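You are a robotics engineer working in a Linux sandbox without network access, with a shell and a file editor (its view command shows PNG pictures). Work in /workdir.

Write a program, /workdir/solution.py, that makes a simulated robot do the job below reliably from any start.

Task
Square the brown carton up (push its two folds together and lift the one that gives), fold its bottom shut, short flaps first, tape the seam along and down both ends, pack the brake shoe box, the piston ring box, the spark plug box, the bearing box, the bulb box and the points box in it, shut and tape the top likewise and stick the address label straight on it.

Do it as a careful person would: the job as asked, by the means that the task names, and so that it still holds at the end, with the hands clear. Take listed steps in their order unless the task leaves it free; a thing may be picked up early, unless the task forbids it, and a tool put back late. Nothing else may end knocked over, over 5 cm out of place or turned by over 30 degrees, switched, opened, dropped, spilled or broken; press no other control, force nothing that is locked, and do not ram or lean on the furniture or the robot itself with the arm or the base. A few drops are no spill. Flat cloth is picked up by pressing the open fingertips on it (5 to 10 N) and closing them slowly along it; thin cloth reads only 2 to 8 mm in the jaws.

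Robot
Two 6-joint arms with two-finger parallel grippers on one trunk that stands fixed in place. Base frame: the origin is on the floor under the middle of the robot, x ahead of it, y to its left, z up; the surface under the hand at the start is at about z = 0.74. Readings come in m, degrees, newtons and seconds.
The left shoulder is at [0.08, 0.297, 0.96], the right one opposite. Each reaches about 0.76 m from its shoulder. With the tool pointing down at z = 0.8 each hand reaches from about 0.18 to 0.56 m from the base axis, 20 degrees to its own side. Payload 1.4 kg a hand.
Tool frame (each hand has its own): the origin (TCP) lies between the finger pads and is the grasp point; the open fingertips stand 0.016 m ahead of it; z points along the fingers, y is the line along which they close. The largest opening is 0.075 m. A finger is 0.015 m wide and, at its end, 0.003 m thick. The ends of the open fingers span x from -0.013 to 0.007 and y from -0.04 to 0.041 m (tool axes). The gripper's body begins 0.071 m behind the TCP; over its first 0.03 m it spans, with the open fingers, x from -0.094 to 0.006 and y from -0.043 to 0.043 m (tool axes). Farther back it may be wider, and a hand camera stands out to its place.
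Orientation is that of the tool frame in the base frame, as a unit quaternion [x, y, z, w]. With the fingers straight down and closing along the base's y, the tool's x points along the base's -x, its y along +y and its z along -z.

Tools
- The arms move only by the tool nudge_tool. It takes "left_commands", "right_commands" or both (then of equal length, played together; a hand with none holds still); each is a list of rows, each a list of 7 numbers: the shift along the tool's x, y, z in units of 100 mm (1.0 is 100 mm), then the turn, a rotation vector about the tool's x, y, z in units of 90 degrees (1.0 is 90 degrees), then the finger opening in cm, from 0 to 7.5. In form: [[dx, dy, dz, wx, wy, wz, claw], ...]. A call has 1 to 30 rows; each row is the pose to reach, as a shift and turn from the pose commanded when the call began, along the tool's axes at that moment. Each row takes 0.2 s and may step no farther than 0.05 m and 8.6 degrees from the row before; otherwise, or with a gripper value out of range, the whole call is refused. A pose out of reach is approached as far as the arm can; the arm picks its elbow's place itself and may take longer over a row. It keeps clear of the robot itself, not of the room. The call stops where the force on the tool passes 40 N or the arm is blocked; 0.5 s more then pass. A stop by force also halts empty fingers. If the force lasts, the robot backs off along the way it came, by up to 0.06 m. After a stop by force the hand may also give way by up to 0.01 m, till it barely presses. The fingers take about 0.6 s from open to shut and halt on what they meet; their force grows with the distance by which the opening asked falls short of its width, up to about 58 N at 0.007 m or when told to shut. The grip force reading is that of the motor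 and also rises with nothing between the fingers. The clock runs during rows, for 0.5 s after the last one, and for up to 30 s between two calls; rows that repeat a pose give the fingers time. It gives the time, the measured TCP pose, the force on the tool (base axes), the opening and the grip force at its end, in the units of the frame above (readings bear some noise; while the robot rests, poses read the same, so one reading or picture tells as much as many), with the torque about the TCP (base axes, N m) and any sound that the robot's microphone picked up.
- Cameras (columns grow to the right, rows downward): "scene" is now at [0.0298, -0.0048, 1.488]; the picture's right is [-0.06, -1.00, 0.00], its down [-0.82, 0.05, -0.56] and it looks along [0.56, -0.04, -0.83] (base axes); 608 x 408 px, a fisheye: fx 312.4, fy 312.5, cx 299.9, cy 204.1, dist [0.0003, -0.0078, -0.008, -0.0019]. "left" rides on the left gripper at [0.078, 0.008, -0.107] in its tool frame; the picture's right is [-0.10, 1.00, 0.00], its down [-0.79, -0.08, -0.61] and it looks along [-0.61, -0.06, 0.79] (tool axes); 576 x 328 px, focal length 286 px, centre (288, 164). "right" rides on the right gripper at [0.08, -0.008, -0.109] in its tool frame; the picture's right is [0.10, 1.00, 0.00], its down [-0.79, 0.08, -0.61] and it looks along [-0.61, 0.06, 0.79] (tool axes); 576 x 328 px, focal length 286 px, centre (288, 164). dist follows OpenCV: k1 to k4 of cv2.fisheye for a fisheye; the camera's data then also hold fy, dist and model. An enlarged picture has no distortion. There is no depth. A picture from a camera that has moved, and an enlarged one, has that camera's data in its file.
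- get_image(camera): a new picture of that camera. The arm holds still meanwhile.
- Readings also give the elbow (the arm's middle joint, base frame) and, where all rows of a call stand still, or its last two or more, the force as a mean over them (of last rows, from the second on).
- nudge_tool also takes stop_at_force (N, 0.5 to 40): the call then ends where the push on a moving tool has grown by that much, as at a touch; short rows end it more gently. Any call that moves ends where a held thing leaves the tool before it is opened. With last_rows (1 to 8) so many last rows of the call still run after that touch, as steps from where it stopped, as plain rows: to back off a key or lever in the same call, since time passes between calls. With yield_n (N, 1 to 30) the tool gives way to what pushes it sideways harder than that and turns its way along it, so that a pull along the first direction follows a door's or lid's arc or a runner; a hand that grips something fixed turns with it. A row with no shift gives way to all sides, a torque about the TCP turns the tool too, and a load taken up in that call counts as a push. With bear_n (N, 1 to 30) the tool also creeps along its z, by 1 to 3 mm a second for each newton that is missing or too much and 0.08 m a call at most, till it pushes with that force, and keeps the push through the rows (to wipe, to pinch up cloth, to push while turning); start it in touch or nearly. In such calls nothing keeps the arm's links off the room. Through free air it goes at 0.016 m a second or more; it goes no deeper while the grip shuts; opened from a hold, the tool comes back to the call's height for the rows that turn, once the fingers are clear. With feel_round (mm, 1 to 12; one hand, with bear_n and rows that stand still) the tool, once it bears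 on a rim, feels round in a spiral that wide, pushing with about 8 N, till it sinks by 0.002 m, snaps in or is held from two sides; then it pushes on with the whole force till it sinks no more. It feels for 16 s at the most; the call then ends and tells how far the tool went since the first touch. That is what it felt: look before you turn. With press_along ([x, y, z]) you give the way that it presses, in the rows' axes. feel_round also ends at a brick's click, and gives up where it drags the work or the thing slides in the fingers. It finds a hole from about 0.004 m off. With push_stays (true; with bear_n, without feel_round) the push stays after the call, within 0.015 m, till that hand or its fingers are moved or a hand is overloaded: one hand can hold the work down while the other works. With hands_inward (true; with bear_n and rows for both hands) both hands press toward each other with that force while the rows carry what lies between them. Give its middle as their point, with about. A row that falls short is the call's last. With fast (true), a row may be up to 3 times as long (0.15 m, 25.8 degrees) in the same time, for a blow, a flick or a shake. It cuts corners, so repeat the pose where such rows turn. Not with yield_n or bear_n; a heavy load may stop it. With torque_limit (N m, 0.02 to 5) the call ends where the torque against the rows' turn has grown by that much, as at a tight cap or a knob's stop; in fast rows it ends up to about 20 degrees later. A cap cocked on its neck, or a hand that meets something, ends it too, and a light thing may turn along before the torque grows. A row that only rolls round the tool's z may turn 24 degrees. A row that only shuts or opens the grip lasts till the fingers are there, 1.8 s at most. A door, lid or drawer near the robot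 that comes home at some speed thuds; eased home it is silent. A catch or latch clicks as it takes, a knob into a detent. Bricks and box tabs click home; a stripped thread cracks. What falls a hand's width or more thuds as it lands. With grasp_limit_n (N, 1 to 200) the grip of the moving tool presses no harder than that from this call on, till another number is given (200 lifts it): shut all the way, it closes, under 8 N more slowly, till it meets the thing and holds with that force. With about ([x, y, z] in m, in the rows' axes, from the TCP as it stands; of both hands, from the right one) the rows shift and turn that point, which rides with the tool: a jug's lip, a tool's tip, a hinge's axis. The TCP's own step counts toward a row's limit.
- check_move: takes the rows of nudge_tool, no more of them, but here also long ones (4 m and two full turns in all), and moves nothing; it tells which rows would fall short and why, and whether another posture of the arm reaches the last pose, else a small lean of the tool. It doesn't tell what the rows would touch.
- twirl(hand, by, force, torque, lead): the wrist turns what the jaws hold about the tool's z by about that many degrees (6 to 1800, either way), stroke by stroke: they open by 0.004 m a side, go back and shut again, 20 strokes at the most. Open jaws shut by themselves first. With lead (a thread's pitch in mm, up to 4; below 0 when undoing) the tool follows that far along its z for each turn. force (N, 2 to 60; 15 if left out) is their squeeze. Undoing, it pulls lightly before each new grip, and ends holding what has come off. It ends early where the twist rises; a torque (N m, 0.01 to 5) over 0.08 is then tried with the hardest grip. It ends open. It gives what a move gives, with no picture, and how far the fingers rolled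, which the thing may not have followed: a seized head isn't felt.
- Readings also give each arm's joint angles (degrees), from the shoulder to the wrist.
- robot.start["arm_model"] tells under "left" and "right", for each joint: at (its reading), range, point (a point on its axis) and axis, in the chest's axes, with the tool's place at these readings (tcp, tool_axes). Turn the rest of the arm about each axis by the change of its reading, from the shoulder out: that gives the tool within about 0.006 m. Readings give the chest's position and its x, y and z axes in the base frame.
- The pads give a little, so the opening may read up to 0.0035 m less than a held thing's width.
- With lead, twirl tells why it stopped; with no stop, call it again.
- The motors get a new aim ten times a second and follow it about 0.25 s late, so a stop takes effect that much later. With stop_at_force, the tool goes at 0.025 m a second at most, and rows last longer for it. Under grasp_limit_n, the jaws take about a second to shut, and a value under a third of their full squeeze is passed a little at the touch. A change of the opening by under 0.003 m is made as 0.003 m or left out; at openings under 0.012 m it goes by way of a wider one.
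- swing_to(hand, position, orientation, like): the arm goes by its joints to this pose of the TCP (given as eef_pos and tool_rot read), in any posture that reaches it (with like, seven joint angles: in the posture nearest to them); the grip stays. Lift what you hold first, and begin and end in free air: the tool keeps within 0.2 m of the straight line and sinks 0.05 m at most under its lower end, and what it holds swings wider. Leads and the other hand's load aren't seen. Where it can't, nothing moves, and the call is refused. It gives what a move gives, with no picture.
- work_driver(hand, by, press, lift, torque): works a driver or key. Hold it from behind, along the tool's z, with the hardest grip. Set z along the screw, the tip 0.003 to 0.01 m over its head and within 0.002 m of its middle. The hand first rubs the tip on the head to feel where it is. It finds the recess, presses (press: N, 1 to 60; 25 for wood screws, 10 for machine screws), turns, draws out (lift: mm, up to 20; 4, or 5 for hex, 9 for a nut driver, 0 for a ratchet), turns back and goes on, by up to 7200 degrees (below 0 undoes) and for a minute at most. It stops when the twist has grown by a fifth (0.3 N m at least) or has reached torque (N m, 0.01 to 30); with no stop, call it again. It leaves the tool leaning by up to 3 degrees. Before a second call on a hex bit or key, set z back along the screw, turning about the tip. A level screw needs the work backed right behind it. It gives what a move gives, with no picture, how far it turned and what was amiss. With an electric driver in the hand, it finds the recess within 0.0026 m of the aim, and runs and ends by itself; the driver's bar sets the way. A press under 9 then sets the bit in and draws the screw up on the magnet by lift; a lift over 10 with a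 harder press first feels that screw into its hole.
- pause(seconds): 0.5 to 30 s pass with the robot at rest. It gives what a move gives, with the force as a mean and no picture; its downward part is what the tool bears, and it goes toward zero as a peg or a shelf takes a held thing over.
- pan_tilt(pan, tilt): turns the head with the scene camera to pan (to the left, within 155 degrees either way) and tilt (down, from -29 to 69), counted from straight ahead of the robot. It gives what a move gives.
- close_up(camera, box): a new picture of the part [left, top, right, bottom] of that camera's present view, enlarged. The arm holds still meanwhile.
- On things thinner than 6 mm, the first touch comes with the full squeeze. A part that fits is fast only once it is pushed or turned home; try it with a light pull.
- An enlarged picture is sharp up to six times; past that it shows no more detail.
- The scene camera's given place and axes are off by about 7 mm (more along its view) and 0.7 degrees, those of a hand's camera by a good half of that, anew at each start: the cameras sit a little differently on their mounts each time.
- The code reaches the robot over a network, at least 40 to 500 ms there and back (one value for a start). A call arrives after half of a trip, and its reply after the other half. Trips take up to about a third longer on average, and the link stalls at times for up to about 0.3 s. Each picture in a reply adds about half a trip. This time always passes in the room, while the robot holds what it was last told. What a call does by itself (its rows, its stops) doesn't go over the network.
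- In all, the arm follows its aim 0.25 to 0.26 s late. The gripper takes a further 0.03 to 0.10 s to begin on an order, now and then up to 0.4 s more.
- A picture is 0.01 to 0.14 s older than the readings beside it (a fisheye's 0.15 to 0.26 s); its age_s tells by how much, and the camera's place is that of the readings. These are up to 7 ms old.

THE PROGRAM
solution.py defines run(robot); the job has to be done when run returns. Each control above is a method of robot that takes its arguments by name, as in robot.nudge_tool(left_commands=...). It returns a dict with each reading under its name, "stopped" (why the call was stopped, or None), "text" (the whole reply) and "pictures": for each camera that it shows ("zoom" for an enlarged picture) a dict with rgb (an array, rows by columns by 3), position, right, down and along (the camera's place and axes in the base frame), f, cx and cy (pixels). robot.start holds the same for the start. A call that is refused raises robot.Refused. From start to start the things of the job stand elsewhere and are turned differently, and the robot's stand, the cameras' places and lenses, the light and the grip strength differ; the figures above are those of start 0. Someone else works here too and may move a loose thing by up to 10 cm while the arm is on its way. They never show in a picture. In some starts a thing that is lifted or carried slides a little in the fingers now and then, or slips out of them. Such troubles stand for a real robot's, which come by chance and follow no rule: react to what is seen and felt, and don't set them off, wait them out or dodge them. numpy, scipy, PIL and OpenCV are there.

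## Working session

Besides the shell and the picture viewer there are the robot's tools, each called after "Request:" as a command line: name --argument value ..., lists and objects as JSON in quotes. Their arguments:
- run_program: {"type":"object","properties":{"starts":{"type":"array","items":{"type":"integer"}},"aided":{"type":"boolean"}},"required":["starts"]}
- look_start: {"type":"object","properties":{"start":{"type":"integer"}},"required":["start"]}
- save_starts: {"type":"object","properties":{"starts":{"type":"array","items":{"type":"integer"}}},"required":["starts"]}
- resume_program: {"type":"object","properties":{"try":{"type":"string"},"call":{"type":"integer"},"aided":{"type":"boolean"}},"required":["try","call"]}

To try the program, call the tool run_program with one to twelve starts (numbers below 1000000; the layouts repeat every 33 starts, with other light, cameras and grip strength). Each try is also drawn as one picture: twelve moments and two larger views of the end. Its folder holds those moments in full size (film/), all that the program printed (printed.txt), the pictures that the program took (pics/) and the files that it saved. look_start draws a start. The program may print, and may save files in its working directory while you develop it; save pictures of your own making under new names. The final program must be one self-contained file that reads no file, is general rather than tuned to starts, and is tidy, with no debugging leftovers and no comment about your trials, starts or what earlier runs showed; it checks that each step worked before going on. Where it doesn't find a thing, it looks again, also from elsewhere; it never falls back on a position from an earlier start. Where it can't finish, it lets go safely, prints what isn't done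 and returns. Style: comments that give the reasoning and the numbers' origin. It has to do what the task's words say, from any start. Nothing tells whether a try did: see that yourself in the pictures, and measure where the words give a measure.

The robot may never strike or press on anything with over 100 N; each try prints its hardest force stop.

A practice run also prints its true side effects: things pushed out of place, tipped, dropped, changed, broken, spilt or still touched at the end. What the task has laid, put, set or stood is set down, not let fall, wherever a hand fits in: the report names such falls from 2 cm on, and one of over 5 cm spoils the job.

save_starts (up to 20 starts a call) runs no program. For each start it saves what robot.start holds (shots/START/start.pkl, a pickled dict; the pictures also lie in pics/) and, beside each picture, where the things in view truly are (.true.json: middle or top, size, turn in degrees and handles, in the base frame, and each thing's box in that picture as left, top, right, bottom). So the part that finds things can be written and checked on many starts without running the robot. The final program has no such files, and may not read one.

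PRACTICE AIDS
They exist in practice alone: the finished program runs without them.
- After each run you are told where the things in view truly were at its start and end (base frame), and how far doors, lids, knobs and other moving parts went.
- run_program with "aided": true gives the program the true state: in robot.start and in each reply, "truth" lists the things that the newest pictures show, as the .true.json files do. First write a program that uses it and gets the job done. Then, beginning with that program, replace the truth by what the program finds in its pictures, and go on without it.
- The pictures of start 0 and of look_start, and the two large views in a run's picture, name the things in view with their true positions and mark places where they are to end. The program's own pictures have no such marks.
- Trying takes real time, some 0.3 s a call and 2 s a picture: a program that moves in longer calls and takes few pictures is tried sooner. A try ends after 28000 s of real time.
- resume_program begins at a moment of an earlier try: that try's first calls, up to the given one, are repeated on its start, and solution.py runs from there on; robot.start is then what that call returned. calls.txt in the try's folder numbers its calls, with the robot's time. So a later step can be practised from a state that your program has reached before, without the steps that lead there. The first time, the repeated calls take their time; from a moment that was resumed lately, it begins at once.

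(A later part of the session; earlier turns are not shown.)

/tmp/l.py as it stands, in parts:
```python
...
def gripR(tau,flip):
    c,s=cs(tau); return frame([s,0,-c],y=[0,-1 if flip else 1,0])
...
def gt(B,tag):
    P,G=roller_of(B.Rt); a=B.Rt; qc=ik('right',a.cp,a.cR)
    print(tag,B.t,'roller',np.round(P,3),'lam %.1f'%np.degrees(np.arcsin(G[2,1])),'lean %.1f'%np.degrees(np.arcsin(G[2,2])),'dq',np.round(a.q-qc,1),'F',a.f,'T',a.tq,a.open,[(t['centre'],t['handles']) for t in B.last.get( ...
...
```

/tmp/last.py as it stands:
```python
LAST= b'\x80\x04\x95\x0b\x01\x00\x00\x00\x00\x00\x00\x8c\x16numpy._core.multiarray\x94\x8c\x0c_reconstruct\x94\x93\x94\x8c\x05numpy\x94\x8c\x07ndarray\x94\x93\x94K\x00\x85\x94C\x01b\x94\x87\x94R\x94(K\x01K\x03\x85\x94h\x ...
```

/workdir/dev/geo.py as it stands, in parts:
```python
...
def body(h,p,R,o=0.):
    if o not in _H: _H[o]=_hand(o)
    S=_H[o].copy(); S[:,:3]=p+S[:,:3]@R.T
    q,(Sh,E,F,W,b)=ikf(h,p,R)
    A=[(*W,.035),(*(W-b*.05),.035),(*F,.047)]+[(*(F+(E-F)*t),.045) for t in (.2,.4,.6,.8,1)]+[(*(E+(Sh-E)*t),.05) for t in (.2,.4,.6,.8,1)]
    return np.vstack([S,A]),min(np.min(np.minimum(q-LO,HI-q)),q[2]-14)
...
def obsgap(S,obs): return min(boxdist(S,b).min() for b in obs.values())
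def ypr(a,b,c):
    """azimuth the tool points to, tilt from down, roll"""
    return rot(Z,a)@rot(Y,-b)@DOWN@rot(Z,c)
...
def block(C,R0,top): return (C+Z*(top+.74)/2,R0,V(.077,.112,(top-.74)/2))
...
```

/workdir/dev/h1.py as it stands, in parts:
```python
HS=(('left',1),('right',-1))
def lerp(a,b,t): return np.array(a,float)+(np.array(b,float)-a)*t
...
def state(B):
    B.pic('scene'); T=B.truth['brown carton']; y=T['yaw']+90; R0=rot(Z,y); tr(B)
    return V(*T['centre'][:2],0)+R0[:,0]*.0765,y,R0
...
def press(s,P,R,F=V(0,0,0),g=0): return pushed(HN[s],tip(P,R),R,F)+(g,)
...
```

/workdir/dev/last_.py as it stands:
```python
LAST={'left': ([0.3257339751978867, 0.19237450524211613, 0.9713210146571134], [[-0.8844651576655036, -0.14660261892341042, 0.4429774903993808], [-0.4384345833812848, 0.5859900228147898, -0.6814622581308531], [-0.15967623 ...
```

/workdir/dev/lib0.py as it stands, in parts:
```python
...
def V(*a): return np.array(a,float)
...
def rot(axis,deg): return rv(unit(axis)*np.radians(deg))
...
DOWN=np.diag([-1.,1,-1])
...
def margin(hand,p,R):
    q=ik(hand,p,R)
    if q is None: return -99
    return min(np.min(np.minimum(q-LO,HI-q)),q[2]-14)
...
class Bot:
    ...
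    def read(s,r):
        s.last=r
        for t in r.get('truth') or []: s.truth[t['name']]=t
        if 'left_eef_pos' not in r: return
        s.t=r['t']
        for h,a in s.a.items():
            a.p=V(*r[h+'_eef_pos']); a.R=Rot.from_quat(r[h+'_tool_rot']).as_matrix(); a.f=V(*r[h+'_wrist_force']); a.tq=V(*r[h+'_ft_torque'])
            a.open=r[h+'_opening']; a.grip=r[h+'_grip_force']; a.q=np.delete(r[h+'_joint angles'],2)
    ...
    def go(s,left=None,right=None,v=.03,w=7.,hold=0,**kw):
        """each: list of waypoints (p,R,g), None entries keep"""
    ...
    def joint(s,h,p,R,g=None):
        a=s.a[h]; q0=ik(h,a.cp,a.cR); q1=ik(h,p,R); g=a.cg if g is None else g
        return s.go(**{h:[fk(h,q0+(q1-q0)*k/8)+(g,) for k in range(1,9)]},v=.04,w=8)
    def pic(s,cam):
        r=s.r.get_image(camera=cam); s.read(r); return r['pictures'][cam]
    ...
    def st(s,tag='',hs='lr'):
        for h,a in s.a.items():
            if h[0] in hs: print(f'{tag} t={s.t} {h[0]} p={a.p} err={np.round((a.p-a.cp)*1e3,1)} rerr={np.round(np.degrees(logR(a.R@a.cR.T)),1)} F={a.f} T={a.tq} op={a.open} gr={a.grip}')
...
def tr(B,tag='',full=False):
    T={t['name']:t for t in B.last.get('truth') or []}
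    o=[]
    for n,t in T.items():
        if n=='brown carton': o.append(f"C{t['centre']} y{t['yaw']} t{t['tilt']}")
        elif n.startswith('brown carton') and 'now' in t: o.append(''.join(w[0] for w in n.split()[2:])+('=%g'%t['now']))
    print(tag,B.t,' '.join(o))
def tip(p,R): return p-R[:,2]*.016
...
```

```bash
cd /workdir/dev; cat lib1.py geo.py
```

```text
def ortho(cam,z,c,half,res=.001):
    n=int(half/res); a=np.arange(n,-n,-1)*res
    P=np.stack([*np.meshgrid(c[0]+a,c[1]+a,indexing='ij'),np.full((2*n,2*n),z)],-1)
    uv=project(P,cam).astype('f4')
    return cv2.remap(cam['rgb'],uv[...,0],uv[...,1],cv2.INTER_LINEAR),P
def hsv(im):
    h=cv2.cvtColor(cv2.GaussianBlur(im,(0,0),1),cv2.COLOR_RGB2HSV).astype(float); return (h[...,0]*2+60)%360-60,h[...,1]/255,h[...,2]/255
def blobs(m,amin):
    n,L,st,_=cv2.connectedComponentsWithStats(m.astype('u1')); return [L==i for i in np.argsort(-st[:,4]) if i>0 and st[i,4]>=amin]
def find_gun(cam,c):
    im,P=ortho(cam,.775,c,.25); h,s,v=hsv(im); out={}
    for b in blobs((abs(h)<14)&(s>.5)&(v>.25),900):
        p=P[b][:,:2]; m=p.mean(0); w,e=np.linalg.eigh(np.cov((p-m).T)); L=np.sqrt(12*w)
        if L[1]>.09 and L[0]<.05: out['handle']=(m,e[:,1],L)
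        elif L[1]<.08 and L[0]>.04:
            p=onz(project(V(*m,.775),cam),cam,.796); out['hub']=(p[:2],L)
    print(out)
    m,u,_=out['handle']; hub=out['hub'][0]; u=u*np.sign(u@(hub-m))
    return V(*m,.769),np.degrees(np.arctan2(u[1],u[0])),V(*hub,.769)
def gunR(Hd,lam):
    c,s=cs(lam); u=-c*Z-s*Hd; v=-(c*Hd-s*Z); return np.column_stack([u,v,np.cross(u,v)])
def gripR(tau,flip):
    c,s=cs(tau); return frame([s,0,-c],y=[0,-1 if flip else 1,0])
def hdir(a): return V(*cs(a),0)
ROLLER=V(.1415,-.05,0); GRIP=V(-.05,-.016,0)
def gun_tool(P,H,lam,tau=0,grip=GRIP):
    G=gunR(hdir(H),lam); return P+G@(grip-ROLLER),G@gripR(tau,1)
def roller_of(a,tau=15,grip=GRIP):
    G=a.R@gripR(tau,1).T; return a.p+G@(ROLLER-grip),G
def gt(B,tag):
    P,G=roller_of(B.Rt); a=B.Rt; qc=ik('right',a.cp,a.cR)
    print(tag,B.t,'roller',np.round(P,3),'lam %.1f'%np.degrees(np.arcsin(G[2,1])),'lean %.1f'%np.degrees(np.arcsin(G[2,2])),'dq',np.round(a.q-qc,1),'F',a.f,'T',a.tq,a.open,[(t['centre'],t['handles']) for t in B.last.get('truth') or [] if 'gun' in t['name']])
KJ=V(80,80,80,10,10,10)
def axes_of(h,q):
    P,A,t,R=model(h); q=np.radians(q); A=A.astype(float)
    for j in range(5,-1,-1):
        r=rod(A[j],q[j]); P[j+1:]=P[j]+(P[j+1:]-P[j])@r.T; A[j+1:]=A[j+1:]@r.T
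    return P,A
def torques(h,q,loads):
    P,A=axes_of(h,q); return sum(np.einsum('ij,ij->i',A,np.cross(at-P,F)) for at,F in loads)
def give(h,q,loads): return np.degrees(torques(h,q,loads)/KJ)
COM=V(.04,0,0)
def gun_cmd(P,H,lam,push=V(0,0,0),tau=15,grip=GRIP):
    p,R=gun_tool(P,H,lam,tau,grip); q=ik('right',p,R); G=gunR(hdir(H),lam)
    return fk('right',q+give('right',q,[(P+G@(COM-ROLLER),Z*4.3),(P,push)]))+(0,)
def pushed(h,p,R,F,at=None):
    q=ik(h,p,R); return fk(h,q+give(h,q,[(p+R[:,2]*.016 if at is None else at,F)]))
import math
def ikf(hand,p,R):
    """fast ik, also returns joint points"""
    s=1 if hand=='left' else -1
    W=p+R@WR; dx=W[0]-.06; dy=W[1]-.3*s; a=math.atan2(dy,dx); ca,sa=math.cos(a),math.sin(a)
    Rl=np.array([[ca,sa,0],[-sa,ca,0],[0,0,1]])@R
    q4=math.acos(max(-1,min(1,-s*Rl[1,2]))); pit=math.atan2(Rl[0,2],Rl[2,2]); e0,e1=math.sin(pit),math.cos(pit)
    w0=math.hypot(dx,dy)-.02-.074*e0; w1=W[2]-.96-.074*e1
    c=(w0*w0+w1*w1-.264**2-.25224**2)/(2*.264*.25224); over=max(0,c-1); el=math.acos(max(-1,min(1,c)))
    q1=math.atan2(w0,w1)-math.atan2(.25224*math.sin(el),.264+.25224*math.cos(el)); q2=el+.24017-over*3
    q3=(pit-q1-q2+math.pi)%(2*math.pi)-math.pi
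    xl=np.array([e1,0,-e0]); q5=-s*math.atan2(-xl@Rl[:,1],xl@Rl[:,0])
    q=np.degrees([-s*a,q1,q2,q3,q4,q5]); r=V(ca,sa,0); S=V(.06,.3*s,.96)+r*.02
    E=S+.264*(r*math.sin(q1)+Z*math.cos(q1)); e=r*e0+Z*e1
    return q,(S,E,W-.074*e,W,np.cross(V(-sa,ca,0),e))
WR=V(-.044,0,-.1663)
def _hand(o):
    S=[]
    for z,xb,t in ((.016,-.006,.003),(.004,-.015,.004),(-.008,-.025,.006),(-.02,-.035,.01),(-.033,-.048,.014),(-.045,-.07,.019),(-.056,-.094,.023)):
        for x in np.linspace(xb,.006,3):
            for sg in (1,-1): S+=[(x,sg*(o/2+t),z,0)]
    for x in (-.094,-.044,.006):
        for y in (-1,0,1): S+=[(x,y*max(.043,o/2+.026),-.066,0),(x,y*.043,-.095,0)]
    S+=[(-.044,0,-.08,.03)]+[(-.044,0,z,.03) for z in (-.11,-.135)]+[(.086,0,-.122,.018),(.05,0,-.124,.007),(.02,0,-.124,.007)]
    return np.array(S)
_H={}
def body(h,p,R,o=0.):
    if o not in _H: _H[o]=_hand(o)
    S=_H[o].copy(); S[:,:3]=p+S[:,:3]@R.T
    q,(Sh,E,F,W,b)=ikf(h,p,R)
    A=[(*W,.035),(*(W-b*.05),.035),(*F,.047)]+[(*(F+(E-F)*t),.045) for t in (.2,.4,.6,.8,1)]+[(*(E+(Sh-E)*t),.05) for t in (.2,.4,.6,.8,1)]
    return np.vstack([S,A]),min(np.min(np.minimum(q-LO,HI-q)),q[2]-14)
from scipy.spatial.distance import cdist
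def gap(A,B): return (cdist(A[:,:3],B[:,:3])-A[:,3:]-B[:,3]).min()
GUN=np.array([(u,-.016,0,.017) for u in np.linspace(-.14,-.04,6)]+[(.037+.03*cs(a)[0],.009+.03*cs(a)[1],0,.03) for a in range(0,360,45)]+[(.1415,-.05,w,.012) for w in (-.016,0,.016)]+[(.11,-.025,w,.018) for w in (-.012,.012)])
def gunbody(P,G):
    S=GUN.copy(); S[:,:3]=P+(S[:,:3]-ROLLER)@G.T; return S
def obsgap(S,obs): return min(boxdist(S,b).min() for b in obs.values())
def ypr(a,b,c):
    """azimuth the tool points to, tilt from down, roll"""
    return rot(Z,a)@rot(Y,-b)@DOWN@rot(Z,c)
def search(f,lo,hi,n=600,iters=6,seed=0,x0=None):
    rng=np.random.default_rng(seed); lo=np.array(lo,float);hi=np.array(hi,float)
    P=rng.uniform(lo,hi,(n,len(lo)))
    if x0 is not None: P[0]=x0
    F=np.array([f(x) for x in P])
    for it in range(iters):
        k=np.argsort(-F)[:12]; P=P[k];F=F[k]
        N=np.clip(P[rng.integers(0,6 if it>2 else 12,n//4)]+rng.normal(0,1,(n//4,len(lo)))*(hi-lo)*.1*.65**it,lo,hi)
        P=np.vstack([P,N]);F=np.r_[F,[f(x) for x in N]]
    k=np.argsort(-F)[:3]; return P[k],F[k]
def slab(C,R0,top,d,half,off,a,dz=0):
    """flap as a thick slab lying inward of its outer face"""
    d=R0@d; e=np.cross(Z,d); u=Z*cs(a)[0]-d*cs(a)[1]; n=np.cross(e,u)
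    return C+d*off+Z*(top+dz)+u*.0375-n*.028,np.column_stack([n,e,u]),V(.03,half,.0375)
def flap_pt(C,R0,top,d,off,a,r,along=0):
    e=R0@np.cross(Z,d); d=R0@d; u=Z*cs(a)[0]-d*cs(a)[1]; n=Z*cs(a)[1]+d*cs(a)[0]
    return C+d*off+e*along+Z*top+u*r+n*.004
def block(C,R0,top): return (C+Z*(top+.74)/2,R0,V(.077,.112,(top-.74)/2))
def jaw_R(d,gam,psi,kap,sg):
    e=np.cross(Z,d); w=-d*cs(gam)[1]+Z*cs(gam)[0]; z=-d*cs(gam)[0]-Z*cs(gam)[1]
    T=rot(z,kap); w=T@w
    return frame(rot(w,psi)@z,y=w*sg),w
```

```bash
cd /workdir/dev; cat h1.py; echo ------; cat h2.py; echo -----; cat t3.py; cat last.py; ls ../runs; tail -5 ../runs/036_start6/calls.txt
```

```text
HS=(('left',1),('right',-1))
def lerp(a,b,t): return np.array(a,float)+(np.array(b,float)-a)*t
def turn_short(B,C,y0,C1,y1,top):
    def pose(s,t,half,F=0,up=0):
        R0=rot(Z,y0+(y1-y0)*t); R=rot(Z,(y0+(y1-y0)*t)*.5)@rot(Y,-25)@rot(X,-s*50)@DOWN@rot(Z,s*-20); h='left' if s>0 else 'right'
        return pushed(h,tip(lerp(C,C1,t)+R0[:,1]*s*half+Z*(top-.035+up),R),R,-R0[:,1]*s*F)+(0,)
    B.go(**{h:[pose(s,0,.16,up=.04),pose(s,0,.13)] for h,s in HS})
    B.go(**{h:[pose(s,0,.113),pose(s,0,.113,3),pose(s,.5,.113,3),pose(s,1,.113,3),pose(s,1,.113,3),pose(s,1,.135)] for h,s in HS},v=.008,w=3)
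    B.go(**{h:pose(s,1,.17,up=.08) for h,s in HS})
def turn_long(B,C,y0,C1,y1,top):
    def pose(s,t,half,up=0):
        y=y0+(y1-y0)*t; R0=rot(Z,y); k=(y-20)/48
        R=ypr(*(lerp((-89,61,-100),(-90,45,-97),k) if s>0 else lerp((0,45,45),(45,42,56),k)))
        return tip(lerp(C,C1,t)+R0@V(half,.08,0)*s+Z*(top-.03+up),R),R,0
    def pre(s):
        p,R,g=pose(s,0,.105,.06); return p+rot(Z,y0)[:,1]*s*.08,R,g
    for h,s in HS: B.joint(h,*pre(s))
    B.go(**{h:pose(s,0,.105) for h,s in HS})
    B.go(**{h:[pose(s,t,.078) for t in np.linspace(0,1,5)] for h,s in HS},v=.008,w=3,hold=2)
    B.go(**{h:[pose(s,1,.11),pose(s,1,.125,.07)] for h,s in HS})
def long_flaps(B,C,R0,top):
    def pose(s,a,out=0,F=0):
        k=np.clip(a/88,0,1); R=ypr(*(lerp((-76,52,-117),(-75,49,-92),k) if s>0 else lerp((83,44,124),(86,47,86),k)))
        n=Z*cs(a)[1]+R0[:,0]*s*cs(a)[0]; return pushed('left' if s>0 else 'right',tip(flap_pt(C,R0,top,X*s,.076,a,.05)+out,R),R,-n*F)+(0,)
    for h,s in HS: B.joint(h,*pose(s,0,R0[:,0]*s*.05))
    B.go(**{h:[pose(s,a,F=np.interp(a,[-10,20,90],[0,3,5])) for a in np.linspace(-10,90,9)] for h,s in HS},v=.012,hold=18); B.pic('scene'); tr(B,'held'); B.st()
    B.go(**{h:[pose(s,a) for a in (80,50,20)]+[pose(s,20,R0[:,0]*s*.05+Z*.04)] for h,s in HS},v=.02); B.pic('scene'); tr(B,'free')
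def state(B):
    B.pic('scene'); T=B.truth['brown carton']; y=T['yaw']+90; R0=rot(Z,y); tr(B)
    return V(*T['centre'][:2],0)+R0[:,0]*.0765,y,R0
def sf_pose(C,R0,top,s,a,F=0,r=.054):
    h='left' if s>0 else 'right'; g=np.interp(a,[0,60,100,150],[55,38,18,2]); b=np.interp(a,[0,100],[25,14] if s<0 else [-10,8])
    R=R0@rot(Y,-b)@rot(X,-s*g)@DOWN
    d=R0[:,1]*s; n=Z*cs(a)[1]+d*cs(a)[0]
    return pushed(h,tip(flap_pt(C,R0,top-.004,Y*s,.111,a,r)-R0[:,0]*.022,R),R,-n*F)+(0,)
def short_flaps(B,C,R0,top,a0=-25):
    def arc(A,F=0,**k): B.go(**{h:[sf_pose(C,R0,top,s,a,F) for a in A] for h,s in HS},**k)
    for h,s in HS: B.joint(h,*sf_pose(C,R0,top,s,a0))
    arc(np.linspace(a0+10,154,10),3.5,v=.02); B.read(B.r.pause(seconds=4)); B.pic('scene'); tr(B,'deep'); B.st()
    arc(np.linspace(150,45,6),v=.02); tr(B,'back')
    B.go(**{h:(B.a[h].cp+R0[:,1]*s*.06+Z*.04,) for h,s in HS})
def lf_R(s,a):
    k=np.clip(a/88,0,1); return ypr(*(lerp((-76,52,-117),(-75,49,-92),k) if s>0 else lerp((83,44,124),(86,47,86),k)))
HN={1:'left',-1:'right'}
def press(s,P,R,F=V(0,0,0),g=0): return pushed(HN[s],tip(P,R),R,F)+(g,)
def fold_long(B,C,R0,top,s,first):
    d=R0[:,0]*s; back=C-d*.08+Z*(top-.012); Rb=lf_R(-s,0)
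    def pt(a,r): return flap_pt(C,R0,top,X*s,.076,a,r)
    A={HN[s]:press(s,pt(0,.058)+d*.03,lf_R(s,0)),HN[-s]:press(-s,back-d*.03,Rb)}
    if first:
        for h in A: B.joint(h,*A[h])
    B.go(**A)
    P=[];Q=[]
    for a,r,F in ((0,.058,0),(8,.058,7),(20,.06,8),(35,.062,7),(50,.058,6),(70,.054,6),(90,.05,6)):
        n=Z*cs(a)[1]+d*cs(a)[0]; dn=Z*F*.3*cs(a)[0]
        P.append(press(s,pt(a,r),lf_R(s,a),-n*F-dn)); Q.append(press(-s,back,Rb,d*F*cs(a)[0]))
    B.go(**{HN[s]:P,HN[-s]:Q},v=.008,hold=15); B.pic('scene'); tr(B,'held')
    B.go(**{HN[s]:[press(s,pt(a,.055),lf_R(s,a)) for a in (70,45,20)]+[press(s,pt(0,.058)+d*.03,lf_R(s,0))],HN[-s]:[press(-s,back-d*.03,Rb)]*4},v=.02); tr(B,'free')
def hold1(C,R0,top,up=0,F=0,a=.07):
    R=R0@ypr(-90,42,0); return pushed('left',tip(C+R0[:,1]*a+Z*(top+.003+up),R),R,-Z*F)+(7.5,)
def jaw_fold(B,C,R0,top):
    trim={h:0. for h,s in HS}
    def nominal(s,gam,out,hh):
        d=R0[:,0]*s
        R,w=jaw_R(d,gam,*((34,-5,-1) if s>0 else (15,1,1)))
        return tip(C+d*(.076+.003+out)+Z*(top+hh)+w*.039,R),R
    def pose(s,gam,out,hh,F=0):
        p,R=nominal(s,gam,out,hh); p1,R1=pushed(HN[s],p,R,-R0[:,0]*s*F)
        p1[2]=p[2]+.3*(p1[2]-p[2])+trim[HN[s]]
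        return p1,R1,7.5
    def both(L,**k):
        B.go(**{h:[pose(s,*x) for x in L] for h,s in HS},**k)
        for h,s in HS:
            e=B.a[h].p-nominal(s,*L[-1][:3])[0]
            trim[h]-=.7*e[2]
    for h,s in HS: B.joint(h,*pose(s,38,.075,0))
    both([(38,.052,-.004)])
    both([(38,.04,-.004,4)],v=.008)
    both([(38,.02,-.004,7)],v=.008)
    both([(38,0,-.004,10)],v=.008,hold=2)
    both([(52,0,-.015,7)],v=.008,w=3)
    both([(62,0,-.015,6)],v=.008,w=3,hold=12); B.pic('scene'); tr(B,'turned')
    both([(52,0,-.015,0),(40,.01,0),(38,.075,.02)],v=.015,w=4)
def flatten_long(B,C,R0,top):
    def pose(s,a,out=0,F=0):
        n=Z*cs(a)[1]+R0[:,0]*s*cs(a)[0]; R=lf_R(s,a)
        return pushed(HN[s],tip(flap_pt(C,R0,top,X*s,.076,a,.05)+out,R),R,-n*F)+(0,)
    for h,s in HS: B.joint(h,*pose(s,15,R0[:,0]*s*.03))
    B.go(**{h:[pose(s,a,F=np.interp(a,[20,50,90],[0,4,7])) for a in np.linspace(20,90,7)] for h,s in HS},v=.012,hold=18); B.pic('scene'); tr(B,'held'); B.st()
    B.go(**{h:[pose(s,a) for a in (80,60,40)]+[pose(s,40,R0[:,0]*s*.07+Z*.03)] for h,s in HS},v=.02)
def take_gun(B):
    B.joint('left',V(.25,.45,.98),DOWN,7.5)
    B.joint('right',V(.2,-.42,1.0),DOWN,6)
    z=zoom_at(B,'scene',V(.47,-.33,.77),.45)
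    hd,yaw,hub=find_gun(z,V(.47,-.33)); print(hd,yaw,hub)
    G=rot(Z,yaw); R=G@gripR(0,0); p=hd+G[:,0]*.04
    B.go(right=[(p+Z*.2,R),(p+Z*.07,R,6)],hold=2)
    B.go(right=(p,R,6),v=.015,hold=2)
    B.go(right=(None,None,0),hold=4); B.st('grip','r')
    B.go(right=(p+Z*.1,R),v=.015)
    G=rot(Z,-80); p=V(.35,-.27,.769)
    B.go(right=[(p+Z*.1,G@gripR(0,0)),(p+Z*.04,None)])
    B.go(right=(p+Z*.003,None),v=.008,hold=2)
    B.go(right=(None,None,6),hold=3); B.go(right=(p+Z*.14,None))
    B.joint('right',V(.25,-.4,.98),DOWN); B.pic('scene')
    T=B.truth['red tape gun']; print(T); G=rot(Z,T['yaw']); p=V(*T['centre'])+G@GRIP; R=G@gripR(15,1); p[2]=.757
    B.joint('right',p-R[:,2]*.12,R); B.go(right=(p,R),v=.015,hold=2)
    B.go(right=(None,None,0),hold=4); gt(B,'grip')
    B.go(right=(p+Z*.2,None),v=.02,hold=2); B.pic('scene'); gt(B,'lift')
------
def run(robot):
    B=Bot(robot); top=.917; C,y,R0=state(B)
    turn_long(B,C,y,V(.405,.03,0),66,top); C,y,R0=state(B)
    jaw_fold(B,C,R0,top); C,y,R0=state(B)
-----
for f in ('lib0','lib1','geo'): exec(open(f'/workdir/dev/{f}.py').read())
WS=[V(x,y,0) for x in (.35,.47) for y in (0,.07)]
def best(h,cases,tag,x0=None,lo=(-180,10,-180),hi=(180,80,180)):
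    """cases: list of (tip point, {obstacles})"""
    def f(x,det=False):
        R=ypr(*x); o=[]
        for P,obs in cases:
            S,m=body(h,tip(P,R),R)
            if m<-5 and not det: return m/15-5
            d=obsgap(S[6:],obs); d2=obsgap(S[24:],obs)
            o.append((m/15,d/.003,d2/.015,(S[:,2]-S[:,3]-.74).min()/.02))
        o=np.min(o,0)
        if det: return o
        return min(o)+.05*sum(np.minimum(o,2))-(0 if x0 is None else .002*np.abs(np.array(x)-x0).sum())
    P,F=search(f,lo,hi,500,7,x0=x0); print(tag,h,np.round(P[0]),f(P[0],True).round(1)); return P[0]
if __name__=='__main__':
  for h,s in (('left',1),('right',-1)):
    x0=None
    for y in (15,40,66):
        R0=rot(Z,y); x0=best(h,[(C+R0@V(.05,.114,0)*s+Z*.88,{0:block(C,R0,.917)}) for C in WS],f'cw {y}',x0)
    x0=None
    for y in (0,15):
      R0=rot(Z,y)
      for z in (.80,.93):
        x0=best(h,[(C+R0@V(b,.114*s,0)+Z*z,{0:(C+Z*z,R0,V(.2,.112,.2))}) for C in WS for b in (-.04,.04)],f'pinch {y} {z}',x0)
import pickle,sys,numpy as np
def recs(run):
    o=[]
    with open(f'/workdir/runs/{run}/log.pkl','rb') as f:
        while 1:
            try: o.append(pickle.load(f))
            except EOFError: return o
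if __name__=='__main__':
    out={}
    if len(sys.argv)>1:
        t=[float(l.split()[1]) for l in open(f'/workdir/runs/{sys.argv[1]}/calls.txt') if l.split()[0]==sys.argv[2]][0]
        for run in sys.argv[:2:-1]+[sys.argv[1]]:
            for r in recs(run):
                if r[1]<=t+.06: out[r[0]]=(r[2].tolist(),r[3].tolist(),r[9] if len(r)>9 else None)
    open('/workdir/dev/last_.py','w').write(f'LAST={out!r}\n')
002_start1
004_start0
005_start0
006_start0
007_start6
008_start6
009_start6
010_start6
011_start6
012_start6
013_start6
014_start6
015_start6
016_start6
017_start6
018_start6
019_start6
020_start6
021_start6
022_start6
023_start6
024_start6
025_start6
026_start6
027_start6
028_start6
029_start6
030_start6
031_start6
032_start6
033_start6
034_start6
035_start6
036_start6
037_start6
204 369.6 s nudge_tool
205 371.4 s nudge_tool
206 373.3 s nudge_tool
207 376.4 s nudge_tool
208 376.6 s close_up
```

```bash
cd /workdir/dev; cat e2.py; echo ----; cat e4.py; echo ----; cat e5.py; echo ----; cat e6.py; echo ---; for f in g3 g4 g5 g6; do echo "-- $f"; cat $f.py; done; ls ../runs/036_start6 ../runs/036_start6/pics | head -50; cat ../runs/036_start6/printed.txt | tail -40
```

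```text
def tip(p,R): return p-R[:,2]*.016
def cf(B):
    T=B.truth['brown carton']; c=V(*T['centre']); R0=rot(Z,T['yaw']+90); c[2]=.74
    return c,R0,R0[:,0],R0[:,1]
def run(robot):
    B=Bot(robot); c,R0,ax,ay=cf(B); D=R0@DOWN
    pl=c+ay*.04; pr=c-ay*.19
    B.go(left=(tip(pl+Z*.1,D),D,0),right=(tip(pr+Z*.1,D),D,0))
    B.go(left=(tip(pl-Z*.004,D),),right=(tip(pr-Z*.004,D),),v=.02); B.st()
    d=V(-.04,.02,0)
    B.go(left=(B.L.cp+d,),right=(B.Rt.cp+d,),v=.01); B.st(); tr(B,'drag')
    B.go(left=(B.L.cp+Z*.06,),right=(B.Rt.cp+Z*.06,)); tr(B)
    c,R0,ax,ay=cf(B)
    RL=R0@rot(X,-20)@DOWN; RR=R0@rot(X,15)@DOWN
    pl=c+ay*.128; pr=c-ay*.275
    B.go(left=[(tip(pl+Z*.06,RL),RL,0),(tip(pl-Z*.006,RL),)],right=[(tip(pr+Z*.06,RR),RR,0),(tip(pr-Z*.006,RR),)],v=.02); B.st()
    B.go(left=(tip(c+ay*.112-Z*.003,RL),),right=(tip(c-ay*.258-Z*.002,RR),),v=.005); B.st(); tr(B)
    B.pic('scene')
    h=c-ay*.11+Z*.002
    for a in (3,6,10,20,30,45,60,75,90):
        RR=R0@rot(X,15+min(a,45)*.6)@DOWN; RL=R0@rot(X,-20-min(a,60)*.4)@DOWN
        p=h+.140*(-ay*np.cos(np.radians(a))+Z*np.sin(np.radians(a)))-ay*.002
        B.go(right=(tip(p,RR),RR),left=(tip(c+ay*.112-Z*.002,RL),RL),v=.008); B.st(a,'r'); tr(B)
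        if a in (20,60,90): B.pic('scene')
    B.go(right=(B.Rt.cp-ay*.03,),v=.008); tr(B,'back')
    B.go(right=(B.Rt.cp-ay*.03,),v=.008); tr(B,'back')
    B.go(right=(B.Rt.cp-ay*.06,),v=.008); tr(B,'back')
    B.pic('scene'); tr(B)
----
def run(robot):
    B=Bot(robot); c,R0,ax,ay=cf(B); tr(B)
    h=c-ay*.11+Z*.002
    def at(a,r): return h+r*(-ay*cs(a)[0]+Z*cs(a)[1])
    RR=B.Rt.cR
    RL=R0@rot(X,-58)@DOWN
    B.go(left=(tip(c+ay*.112+Z*.004,RL),RL),v=.008); tr(B); B.st('','l')
    for a in (100,110,118):
        B.go(right=(tip(at(a,.135),RR),RR),v=.008); tr(B,a); B.st('','r')
    for amax in (125,140,155,168):
        RR=R0@rot(X,25)@DOWN
        B.go(right=(tip(at(amax-3,.125),RR),RR),left=(tip(c+ay*.26+Z*.09,RL),RL) if amax>125 else (B.L.cp,),v=.008); tr(B,amax);B.st('','r')
        B.go(right=(tip(at(amax+3,.125),RR),RR),v=.008); tr(B,amax)
        B.go(right=[(tip(at(a,.135),RR),RR) for a in np.linspace(amax,45,8)],v=.01); tr(B,'back')
        B.read(robot.pause(seconds=3)); tr(B,'3s')
        B.go(left=(tip(c+ay*.112+Z*.004,RL),RL),v=.02)
        B.go(right=[(tip(at(a,.135),RR),RR) for a in np.linspace(45,118,8)],v=.01); tr(B,'118')
    B.pic('scene')
----
def squeeze_pose(s,b,ro,g=45): return rot(Y,-b)@rot(X,-s*g)@DOWN@rot(Z,s*ro)
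def run(robot):
    B=Bot(robot); c,R0,ax,ay=cf(B); tr(B)
    H=(('left',1),('right',-1)); ro=-40
    P0=c+Z*.077-ax*.025
    def both(P,b,w): return {h:(tip(P+ay*s*w,R0@squeeze_pose(s,b,ro)),R0@squeeze_pose(s,b,ro),0) for h,s in H}
    B.go(left=(B.L.cp+ay*.02+Z*.03,),right=(B.Rt.cp+Z*.02,))
    B.go(**both(P0+Z*.02,65,.15)); B.go(**both(P0,65,.13))
    B.go(**both(P0,65,.098),v=.01)
    for t in (10,30,50,70,85):
        P=P0+ax*(.0*t/90)+Z*(.135*np.sin(np.radians(min(90,t*1.8))))
        B.go(**both(P,65-t,.098)|{},v=.015,w=5); tr(B,t)
    B.st()
    P[2]=.885
    B.go(**both(P,-15,.098),v=.005,w=5); B.st(t); tr(B)
    B.go(**both(P,-15,.14),v=.01); tr(B)
    B.pic('scene'); tr(B)
    for t in B.last['truth']:
        if 'carton' in t['name']: print(t['name'][13:],t.get('centre'),t.get('pivot'),t.get('axis'))
----
H=(('left',1),('right',-1))
def sf_pose(C,R0,top,s,a,r=.055,ro=0):
    g=np.interp(a,[0,60,100,140],[60,40,20,14])
    R=R0@rot(Y,-5)@rot(X,-s*g)@DOWN@rot(Z,s*ro)
    d=R0[:,1]*s; u=Z*cs(a)[0]-d*cs(a)[1]; n=Z*cs(a)[1]+d*cs(a)[0]
    return tip(C+d*.111-R0[:,0]*.028+Z*(top-.004)+u*r+n*.004,R),R,0
def run(robot):
    B=Bot(robot); C,R0,ax,ay,top=cf2(B); tr(B)
    def arc(A,**k): B.go(**{h:[sf_pose(C,R0,top,s,a) for a in A] for h,s in H},**k)
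    arc([-30]); B.pic('scene')
    for amax,hold in ((100,0),(100,25),(125,0),(150,0),(160,25)):
        arc(np.linspace(-10,amax,10),v=.02,hold=hold); tr(B,amax); B.st()
        if amax==160: B.pic('scene')
        arc(np.linspace(amax,-10,10),v=.02); tr(B,'back')
    B.read(robot.pause(seconds=10)); tr(B,'10s')
    B.pic('scene')
---
-- g3
def run(robot):
    B=Bot(robot); a=B.Rt; a.cg=0; a.cp,a.cR=gun_tool(V(.5,-.3,.85),120,30,15); gt(B,'0')
    off=np.zeros(6)
    def to(P,lam,**k):
        B.go(right=fk('right',ik('right',*gun_tool(P,120,lam,15))+off),**k)
    P=V(.47,-.28,.79); H=hdir(120)
    for i in range(4):
        to(P,30,hold=1); gt(B,'settle'); off+=ik('right',*gun_tool(P,120,30,15))-a.q
    c=B.pic('scene'); B.scam=c
    def z(): zoom_at(B,'scene',V(.46,-.24,.77),.22)
    for zz in (.77,.755,.74,.72,.70):
        P[2]=zz; to(P,30,v=.008,hold=1); gt(B,zz)
    z()
    for d in (.02,.04,.06,.08,.1):
        to(P+H*d,30,v=.005,hold=1); gt(B,d)
    z()
-- g4
def run(robot):
    B=Bot(robot); a=B.Rt; a.cg=0; gt(B,'0')
    a.cp,a.cR=pickle.loads(LAST)
    off=V(.7,-1,-1.5,-6.2,1.5,-2.6)
    def to(P,lam,**k):
        B.go(right=fk('right',ik('right',*gun_tool(P,120,lam,15))+off),**k)
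    P=V(.45,-.19,.76)
    B.scam=B.pic('scene')
    def z(): zoom_at(B,'scene',V(.47,-.24,.77),.25)
    to(P+Z*.02,20,v=.008,hold=1); gt(B,'up')
    to(P+Z*.06,0,v=.008,hold=1); gt(B,'up'); z()
    to(P+V(.05,-.08,.08),0,v=.008,hold=1); gt(B,'up'); z()
-- g5
def run(robot):
    B=Bot(robot); a=B.Rt; a.cg=0; a.cp,a.cR=pickle.loads(LAST); a.cg=0
    R=rot(Y,-20)@rot(X,-50)@DOWN@rot(Z,40); P=V(.387,.166,.875)
    B.joint('left',tip(P+V(0,.05,.08),R),R,0); B.go(left=(tip(P+V(0,.01,0),R),R),hold=1); B.st('back','l')
    g=V(.387-.008,-.076,.868)
    B.go(right=[gun_cmd(g+V(.05,-.12,.02),100,0),gun_cmd(g-Y*.03,90,0)],hold=2); gt(B,'near')
    B.scam=B.pic('scene')
    def z(): zoom_at(B,'scene',V(.387,-.06,.9),.22); tr(B)
    B.go(right=gun_cmd(g,90,0),left=(tip(P,R),R),v=.008,hold=2); gt(B,'touch')
    B.go(right=gun_cmd(g,90,0,Y*4),left=pushed('left',tip(P,R),R,-Y*4),v=.008,hold=2); gt(B,'press'); z()
    for d in (.015,.03,.04):
        B.go(right=gun_cmd(g+Z*d,90,0,Y*4),v=.004,hold=2); gt(B,d)
    z()
    B.go(right=gun_cmd(g+Z*.06-Y*.02,90,0),left=(tip(P,R),R),v=.008,hold=2); gt(B,'off'); z(); B.pic('left')
-- g6
def run(robot):
    B=Bot(robot); a=B.Rt; a.cg=0; a.cp,a.cR=pickle.loads(LAST); a.cg=0; B.L.cg=0
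    R=rot(Y,-20)@rot(X,-50)@DOWN@rot(Z,40); P=V(.387,.166,.875)
    g=V(.387-.0,-.075,.868)
    B.scam=B.pic('scene')
    def z(): zoom_at(B,'scene',V(.387,-.08,.89),.18); tr(B)
    for lam,F in ((0,9),(-45,7)):
        B.go(right=gun_cmd(g-Y*.02,90,lam),hold=1)
        B.go(right=gun_cmd(g,90,lam),left=(tip(P,R),R),v=.008,hold=2)
        B.go(right=gun_cmd(g,90,lam,Y*F),left=pushed('left',tip(P,R),R,-Y*F),v=.008,hold=6); gt(B,'press')
        B.go(right=gun_cmd(g+Z*.025,90,lam,Y*F),v=.004,hold=2); gt(B,'up')
        B.go(right=gun_cmd(g+Z*.03,90,lam),left=(tip(P,R),R),v=.008,hold=2)
        B.go(right=gun_cmd(g+Z*.04-Y*.025,90,lam),v=.008,hold=2); gt(B,'off'); z()
    for lam in (0,-35):
        t=V(.387,-.06,.927)
        B.go(right=[gun_cmd(t+Z*.03-Y*.03,90,lam),gun_cmd(t+Z*.02,90,lam)],hold=1)
        B.go(right=gun_cmd(t,90,lam),v=.008,hold=2)
        B.go(right=gun_cmd(t,90,lam,-Z*6),v=.008,hold=6); gt(B,'press')
        B.go(right=gun_cmd(t+Y*.015,90,lam,-Z*6),v=.004,hold=2); gt(B,'roll')
        B.go(right=gun_cmd(t+Y*.02+Z*.03,90,lam),v=.008,hold=2); gt(B,'off'); z()
../runs/036_start6:
calls.txt
film
film.png
log.pkl
pics
printed.txt
solution.py

../runs/036_start6/pics:
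206_zoom.json
206_zoom.png
207_scene.json
207_scene.png
208_scene.json
208_scene.png
260_zoom.json
260_zoom.png
 312.5 C[0.378, -0.034, 0.866] y-24.0 t90 lbf=92.4 bbf=90.3 bw=92.6 lw=87.4 fbf=90.3 rbf=90.4 ltf=1.2
-2,13,20 | 5,13,20 | 13,14,22 RIP | 19,13,23 | 24,13,23 | 30,13,24 | 36,13,25 RIP | 42,14,24 | 48,14,23 RIP | 54,14,23 | 60,14,23 | 68,14,22 RIP | 74,15,22 | 78,15,22 | 84,15,24 | 89,16,24 RIP
95,23,28 | 121,20,25 | 123,-1,29 | 120,-8,26 | 112,-11,24 | 110,-12,24 | 105,-11,22 | 104,-11,21
104,-11,22 RIP | 103,-13,23 | 103,-19,24 RIP | 103,-25,24 | 103,-29,24 | 103,-34,25 RIP | 103,-39,24 | 103,-43,24 | 103,-48,24 | 103,-50,24 | 102,-54,24 | 102,-59,24 | 103,-62,24 | 102,-66,24
114,-68,26 | 132,-65,24 | 154,-55,27 | 172,-45,24 | 192,-37,24 SNAP | 213,-31,24 | 232,-25,25
```

View /workdir/runs/036_start6/film.png

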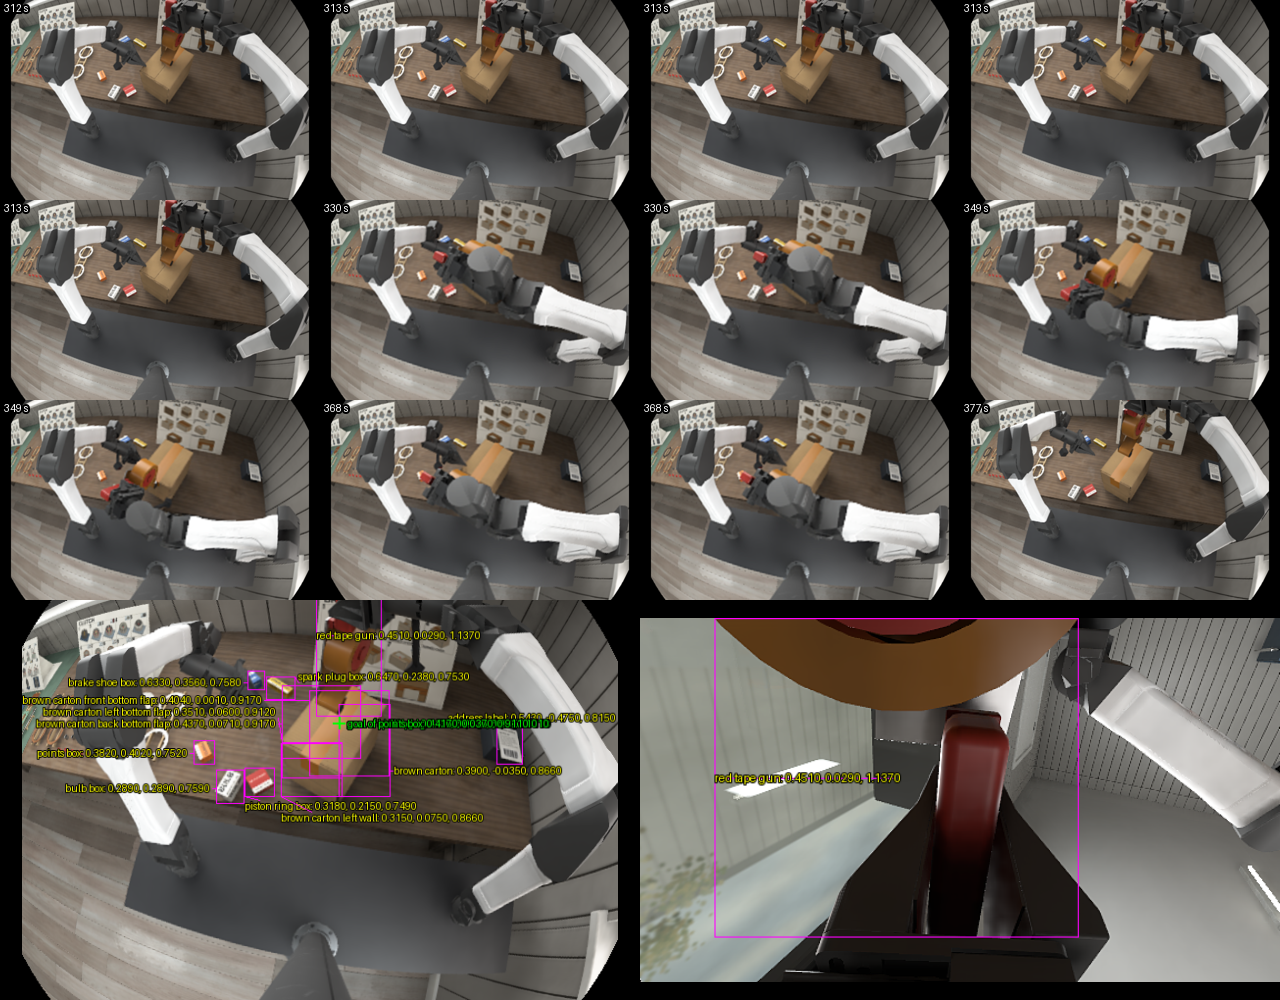

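```bash
cd /workdir/runs; for r in 033 036; do echo "== $r"; awk '/^def take_gun/{f=1} f' ${r}_start6/solution.py | sed -n '18,200p'; done; cat 036_start6/calls.txt | head -3; cat ../dev/mk.sh
```

```text
== 033
    B.go(right=(None,None,0),hold=4); gt(B,'grip')
    B.go(right=(p+Z*.2,None),v=.02,hold=2); B.pic('scene'); gt(B,'lift')
def run(robot):
    B=Bot(robot); top=.917; C,y,R0=state(B); H=y+90; A=hdir(H); B.scam=B.pic('scene'); b=.024
    def to(a,h,lam,Fa=0,Fz=0,v=.006,**k):
        B.go(right=gun_cmd(C+A*a+Z*(top+h)+R0[:,0]*b,H,lam,A*Fa-Z*Fz),v=v,w=3,**k); P,G=roller_of(B.Rt)
        m=V((P-C)@A,P[2]-top)
        print(np.round((a,h,lam,Fa,Fz),3),'->',np.round((*m,(P-C)@R0[:,0]),3),'lam %.0f'%np.degrees(np.arcsin(G[2,1])),'F',np.round((B.Rt.f@A,B.Rt.f[2]),1))
        return m
    def z(a=-.1): zoom_at(B,'scene',C+A*a+Z*(top),.3); tr(B)
    to(-.145,-.05,0,v=.02); to(-.128,-.05,0); aw=to(-.128,-.05,0,5,hold=3)[0]
    h=-.015; m=to(aw,h,0,4)
    while m[0]<aw+.006 and h<.03:
        h+=.004; m=to(aw,h,0,3)
    to(max(m[0],aw+.015),m[1],0,1,2); m=to(max(m[0],aw+.025),.014,0,0,4); z()
    m=to(0,.014,5,0,4); ht=m[1]; z(-.05)
    B.go(left=[hold1(C,R0,top,0,0)[:2]+(3.5,),hold1(C,R0,top,.04,0,.11)[:2]+(3.5,)],v=.01); z(0)
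    R=ypr(-85,49,-118); P=C+A*.07+R0[:,0]*.06+Z*top
    B.go(left=(B.L.cp+R0[:,0]*.08,None,0)); B.joint('left',*press(1,P+Z*.04+R0[:,0]*.02,R)); B.go(left=[press(1,P,R),press(1,P,R,-Z*9)],v=.008); z(0)
== 036
    B.go(right=(None,None,0),hold=4); gt(B,'grip')
    B.go(right=(p+Z*.2,None),v=.02,hold=2); B.pic('scene'); gt(B,'lift')
def run(robot):
    B=Bot(robot); top=.917; C,y,R0=state(B); H=y+90; A=hdir(H); B.scam=B.pic('scene'); b=.024; trim=V(0,0,0); out=[]
    B.notes=lambda r:[]
    def to(a,h,lam,Fa=0,Fz=0,v=.006,**k):
        t=V(a,h,b)+trim
        r=B.go(right=gun_cmd(C+A*t[0]+Z*(top+t[1])+R0[:,0]*t[2],H,lam,A*Fa-Z*Fz),v=v,w=3,**k); P,G=roller_of(B.Rt)
        m=V((P-C)@A,P[2]-top,(P-C)@R0[:,0]); trim[:]+=.5*(V(a,h,b)-m)*V(Fa==0,Fz==0,1)
        out.append('%d,%d,%d'%tuple(np.round(m*1e3))+''.join(' '+w.upper()*r['text'].count(w) for w in ('rip\n','snap') if w in r['text'] and 0)+''.join(' '+l[7:].upper() for l in r['text'].split('\n') if l.startswith('heard')))
        return m
    def z(a=.1): zoom_at(B,'scene',C+A*a+Z*(top),.3)
    for a in np.arange(0,.096,.006): m=to(a,.014,5+a*450,0,5.5)
    ht=m[1]; print(' | '.join(out)); out.clear()
    to(.094,ht+.002,48); to(.122,ht+.002,48); to(.122,ht-.026,48); to(.118,ht-.026,48)
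    for F in (1.5,3,4.5,5.5): m=to(.112,ht-.026,48,-F)
    print(' | '.join(out)); out.clear()
    for h in np.arange(.03,.085,.004): to(.112,ht-h,48,-5.5)
    print(' | '.join(out)); out.clear()
    to(.116,-.06,48,0,0)
    for d in (.02,.04,.06,.08,.1,.12): to(.112+d,-.06+d*.3,48-d*300)
    print(' | '.join(out)); out.clear()
    B.go(left=[press(1,C+A*.07+R0[:,0]*.06+Z*(top+.01),ypr(-85,49,-118)),press(1,C+A*.07+R0[:,0]*.12+Z*(top+.05),ypr(-85,49,-118))]); to(.19,.08,10,v=.02); to(0,.08,0,v=.02); z()
1 2.4 s nudge_tool
2 4.3 s nudge_tool
3 6.0 s nudge_tool
#!/bin/bash
cd /workdir/dev; cat last_.py "$@" > ../solution.py
```

```bash
cd /workdir/dev; cat >> h1.py <<'E'
def park_gun(B):
    G=rot(Z,-80); R=G@gripR(15,1); p=V(.35,-.29,.759)
    B.joint('right',p+Z*.2,R,0); B.go(right=(p+Z*.06,R),hold=2); gt(B,'above')
    B.go(right=(p+Z*.003,R),v=.008,hold=3); gt(B,'down')
    B.go(right=(None,None,6),hold=3); B.go(right=(p-R[:,2]*.13,R))
def turn_cw(B,C,y0,C1,y1,top):
    def pose(s,t,half,up=0):
        y=y0+(y1-y0)*t; R0=rot(Z,y)
        T=((-65,57,-69),(-77,57,-122),(-61,39,-130)) if s>0 else ((93,53,151),(91,59,123),(94,71,14))
        T=((-77,55,-100),(-77,55,-115),(-61,39,-130)) if s>0 else ((90,58,90),(91,60,80),(94,68,50))
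        R=ypr(*[np.interp(y,(15,40,66),[t[i] for t in T]) for i in range(3)])
        return tip(lerp(C,C1,t)+R0@V(.05,half,0)*s+Z*(top-.037+up),R),R,0
    return pose
E
cat > t4.py <<'E'
for f in ('lib0','lib1','geo','h1'): exec(open(f'/workdir/dev/{f}.py').read())
for C in (V(.417,.037,0),V(.35,0,0),V(.47,.07,0)):
  pose=turn_cw(None,C,69,C,5,.917)
  for t in np.linspace(0,1,5):
    o=[]
    for h,s in HS:
        p,R,g=pose(s,t,.114); S,m=body(h,p,R); o.append((round(m),round(obsgap(S[6:],{0:block(C,rot(Z,69-64*t),.917)})*1e3)))
    print(t,o)
E
python3 t4.py
```

```text
0.0 [(30, 3), (21, 0)]
0.25 [(39, 4), (25, 3)]
0.5 [(34, 6), (29, 5)]
0.75 [(34, 9), (30, 8)]
1.0 [(34, 8), (31, 10)]
0.0 [(17, 3), (20, 0)]
0.25 [(23, 4), (24, 3)]
0.5 [(35, 6), (28, 5)]
0.75 [(36, 9), (30, 8)]
1.0 [(36, 8), (30, 10)]
0.0 [(41, 3), (-2, 0)]
0.25 [(43, 4), (25, 3)]
0.5 [(33, 6), (30, 5)]
0.75 [(33, 9), (31, 8)]
1.0 [(34, 8), (32, 10)]
```

```bash
cd /workdir/dev; python3 - <<'E'
s=open('h1.py').read()
s=s.replace("    return pose\n","""    for h,s in HS: B.joint(h,*pose(s,0,.15,.07))
    B.go(**{h:pose(s,0,.14) for h,s in HS})
    B.go(**{h:[pose(s,t,.113) for t in np.linspace(0,1,7)] for h,s in HS},v=.008,w=3,hold=2)
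    B.go(**{h:[pose(s,1,.14),pose(s,1,.16,.02)] for h,s in HS})
def pinch_R(s,b): return rot(Y,-b)@rot(X,-s*45)@DOWN@rot(Z,-s*40)
def quarter(B,C,R0,off,z0,zmax,z1,dx=0):
    ax,ay=R0[:,0],R0[:,1]
    def pose(s,x,z,b,w,F=0):
        R=R0@pinch_R(s,b); return press(s,C+ax*x+Z*z+ay*s*w,R,-ay*s*F+Z*.4*(F>0))
    def both(L,**k): B.go(**{h:[pose(s,*x) for x in L] for h,s in HS},**k)
    for h,s in HS: B.joint(h,*pose(s,off,z0+.03,60,.16))
    both([(off,z0,60,.135)],hold=1); B.st('pre')
    both([(off,z0,60,.113),(off,z0,60,.112,3.5)],v=.008,hold=2); B.st('pinch')
    for t in (.15,.3,.5,.75,1):
        both([(off+dx*t,z0+(zmax-z0)*min(1,t*2),60-75*t,.112,3.5)],v=.012,w=5); B.pic('scene'); tr(B,t)
    both([(off+dx,z1+.02,-15,.112,3.5)],v=.01); B.pic('scene'); tr(B,'low')
    both([(off+dx,z1-.003,-15,.112,3.5)],v=.006,hold=2); B.pic('scene'); tr(B,'down'); B.st()
    both([(off+dx,z1,-15,.125),(off+dx,z1+.02,-15,.16)],v=.01); B.pic('scene'); tr(B,'free')
""")
open('h1.py','w').write(s)
E
cat > h2.py <<'E'
def run(robot):
    B=Bot(robot); B.Rt.cg=0; top=.917
    B.joint('left',V(.25,.45,.98),DOWN,0)
    park_gun(B); B.joint('right',V(.3,-.3,.98),DOWN,0)
    C,y,R0=state(B)
    turn_cw(B,C,y,V(.40,.04,0),5,top); C,y,R0=state(B)
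    quarter(B,C,R0,-.04,.855,.925,.74+.077+.04,dx=0)
E
python3 last.py 036_start6 208 033_start6; cat last_.py | cut -c1-300; ./mk.sh lib0.py lib1.py geo.py h1.py h2.py
cat > t4.py <<'E'
for f in ('lib0','lib1','geo','h1'): exec(open(f'/workdir/dev/{f}.py').read())
for x in (.31,.36,.43):
 for z in (.8,.86,.93):
  print(x,z,[[round(body(h,tip(V(x,.04+s*.112,z),pinch_R(s,b)),pinch_R(s,b))[1]) for b in (60,40,20,0,-15)] for h,s in HS])
print(margin('right',V(.35,-.29,.959),rot(Z,-80)@gripR(15,1)))
E
python3 t4.py
```

```text
LAST={'right': ([0.45440476391802176, 0.046705343332782034, 1.2250109744204771], [[0.01613602307052361, -0.912694383371378, 0.4083241253242416], [-0.16582309233858433, 0.40027928256675066, 0.9012653316283263], [-0.9860234940439995, -0.08225240732153168, -0.14488688927254928]], 0), 'left': ([0.392923
0.31 0.8 [[-6, 12, 27, 43, 43], [-12, 13, 26, 41, 41]]
0.31 0.86 [[1, 15, 31, 43, 38], [4, 15, 29, 44, 41]]
0.31 0.93 [[10, 25, 40, 37, 23], [10, 24, 37, 45, 38]]
0.36 0.8 [[10, 24, 39, 43, 42], [4, 25, 38, 45, 41]]
0.36 0.86 [[13, 26, 42, 43, 32], [15, 26, 41, 45, 41]]
0.36 0.93 [[19, 34, 43, 35, 19], [20, 33, 48, 45, 32]]
0.43 0.8 [[25, 41, 43, 43, 30], [19, 42, 48, 44, 41]]
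0.43 0.86 [[29, 43, 43, 41, 21], [31, 43, 48, 44, 33]]
0.43 0.93 [[33, 43, 43, 28, 9], [34, 49, 48, 40, 20]]
18.65571950083526
```

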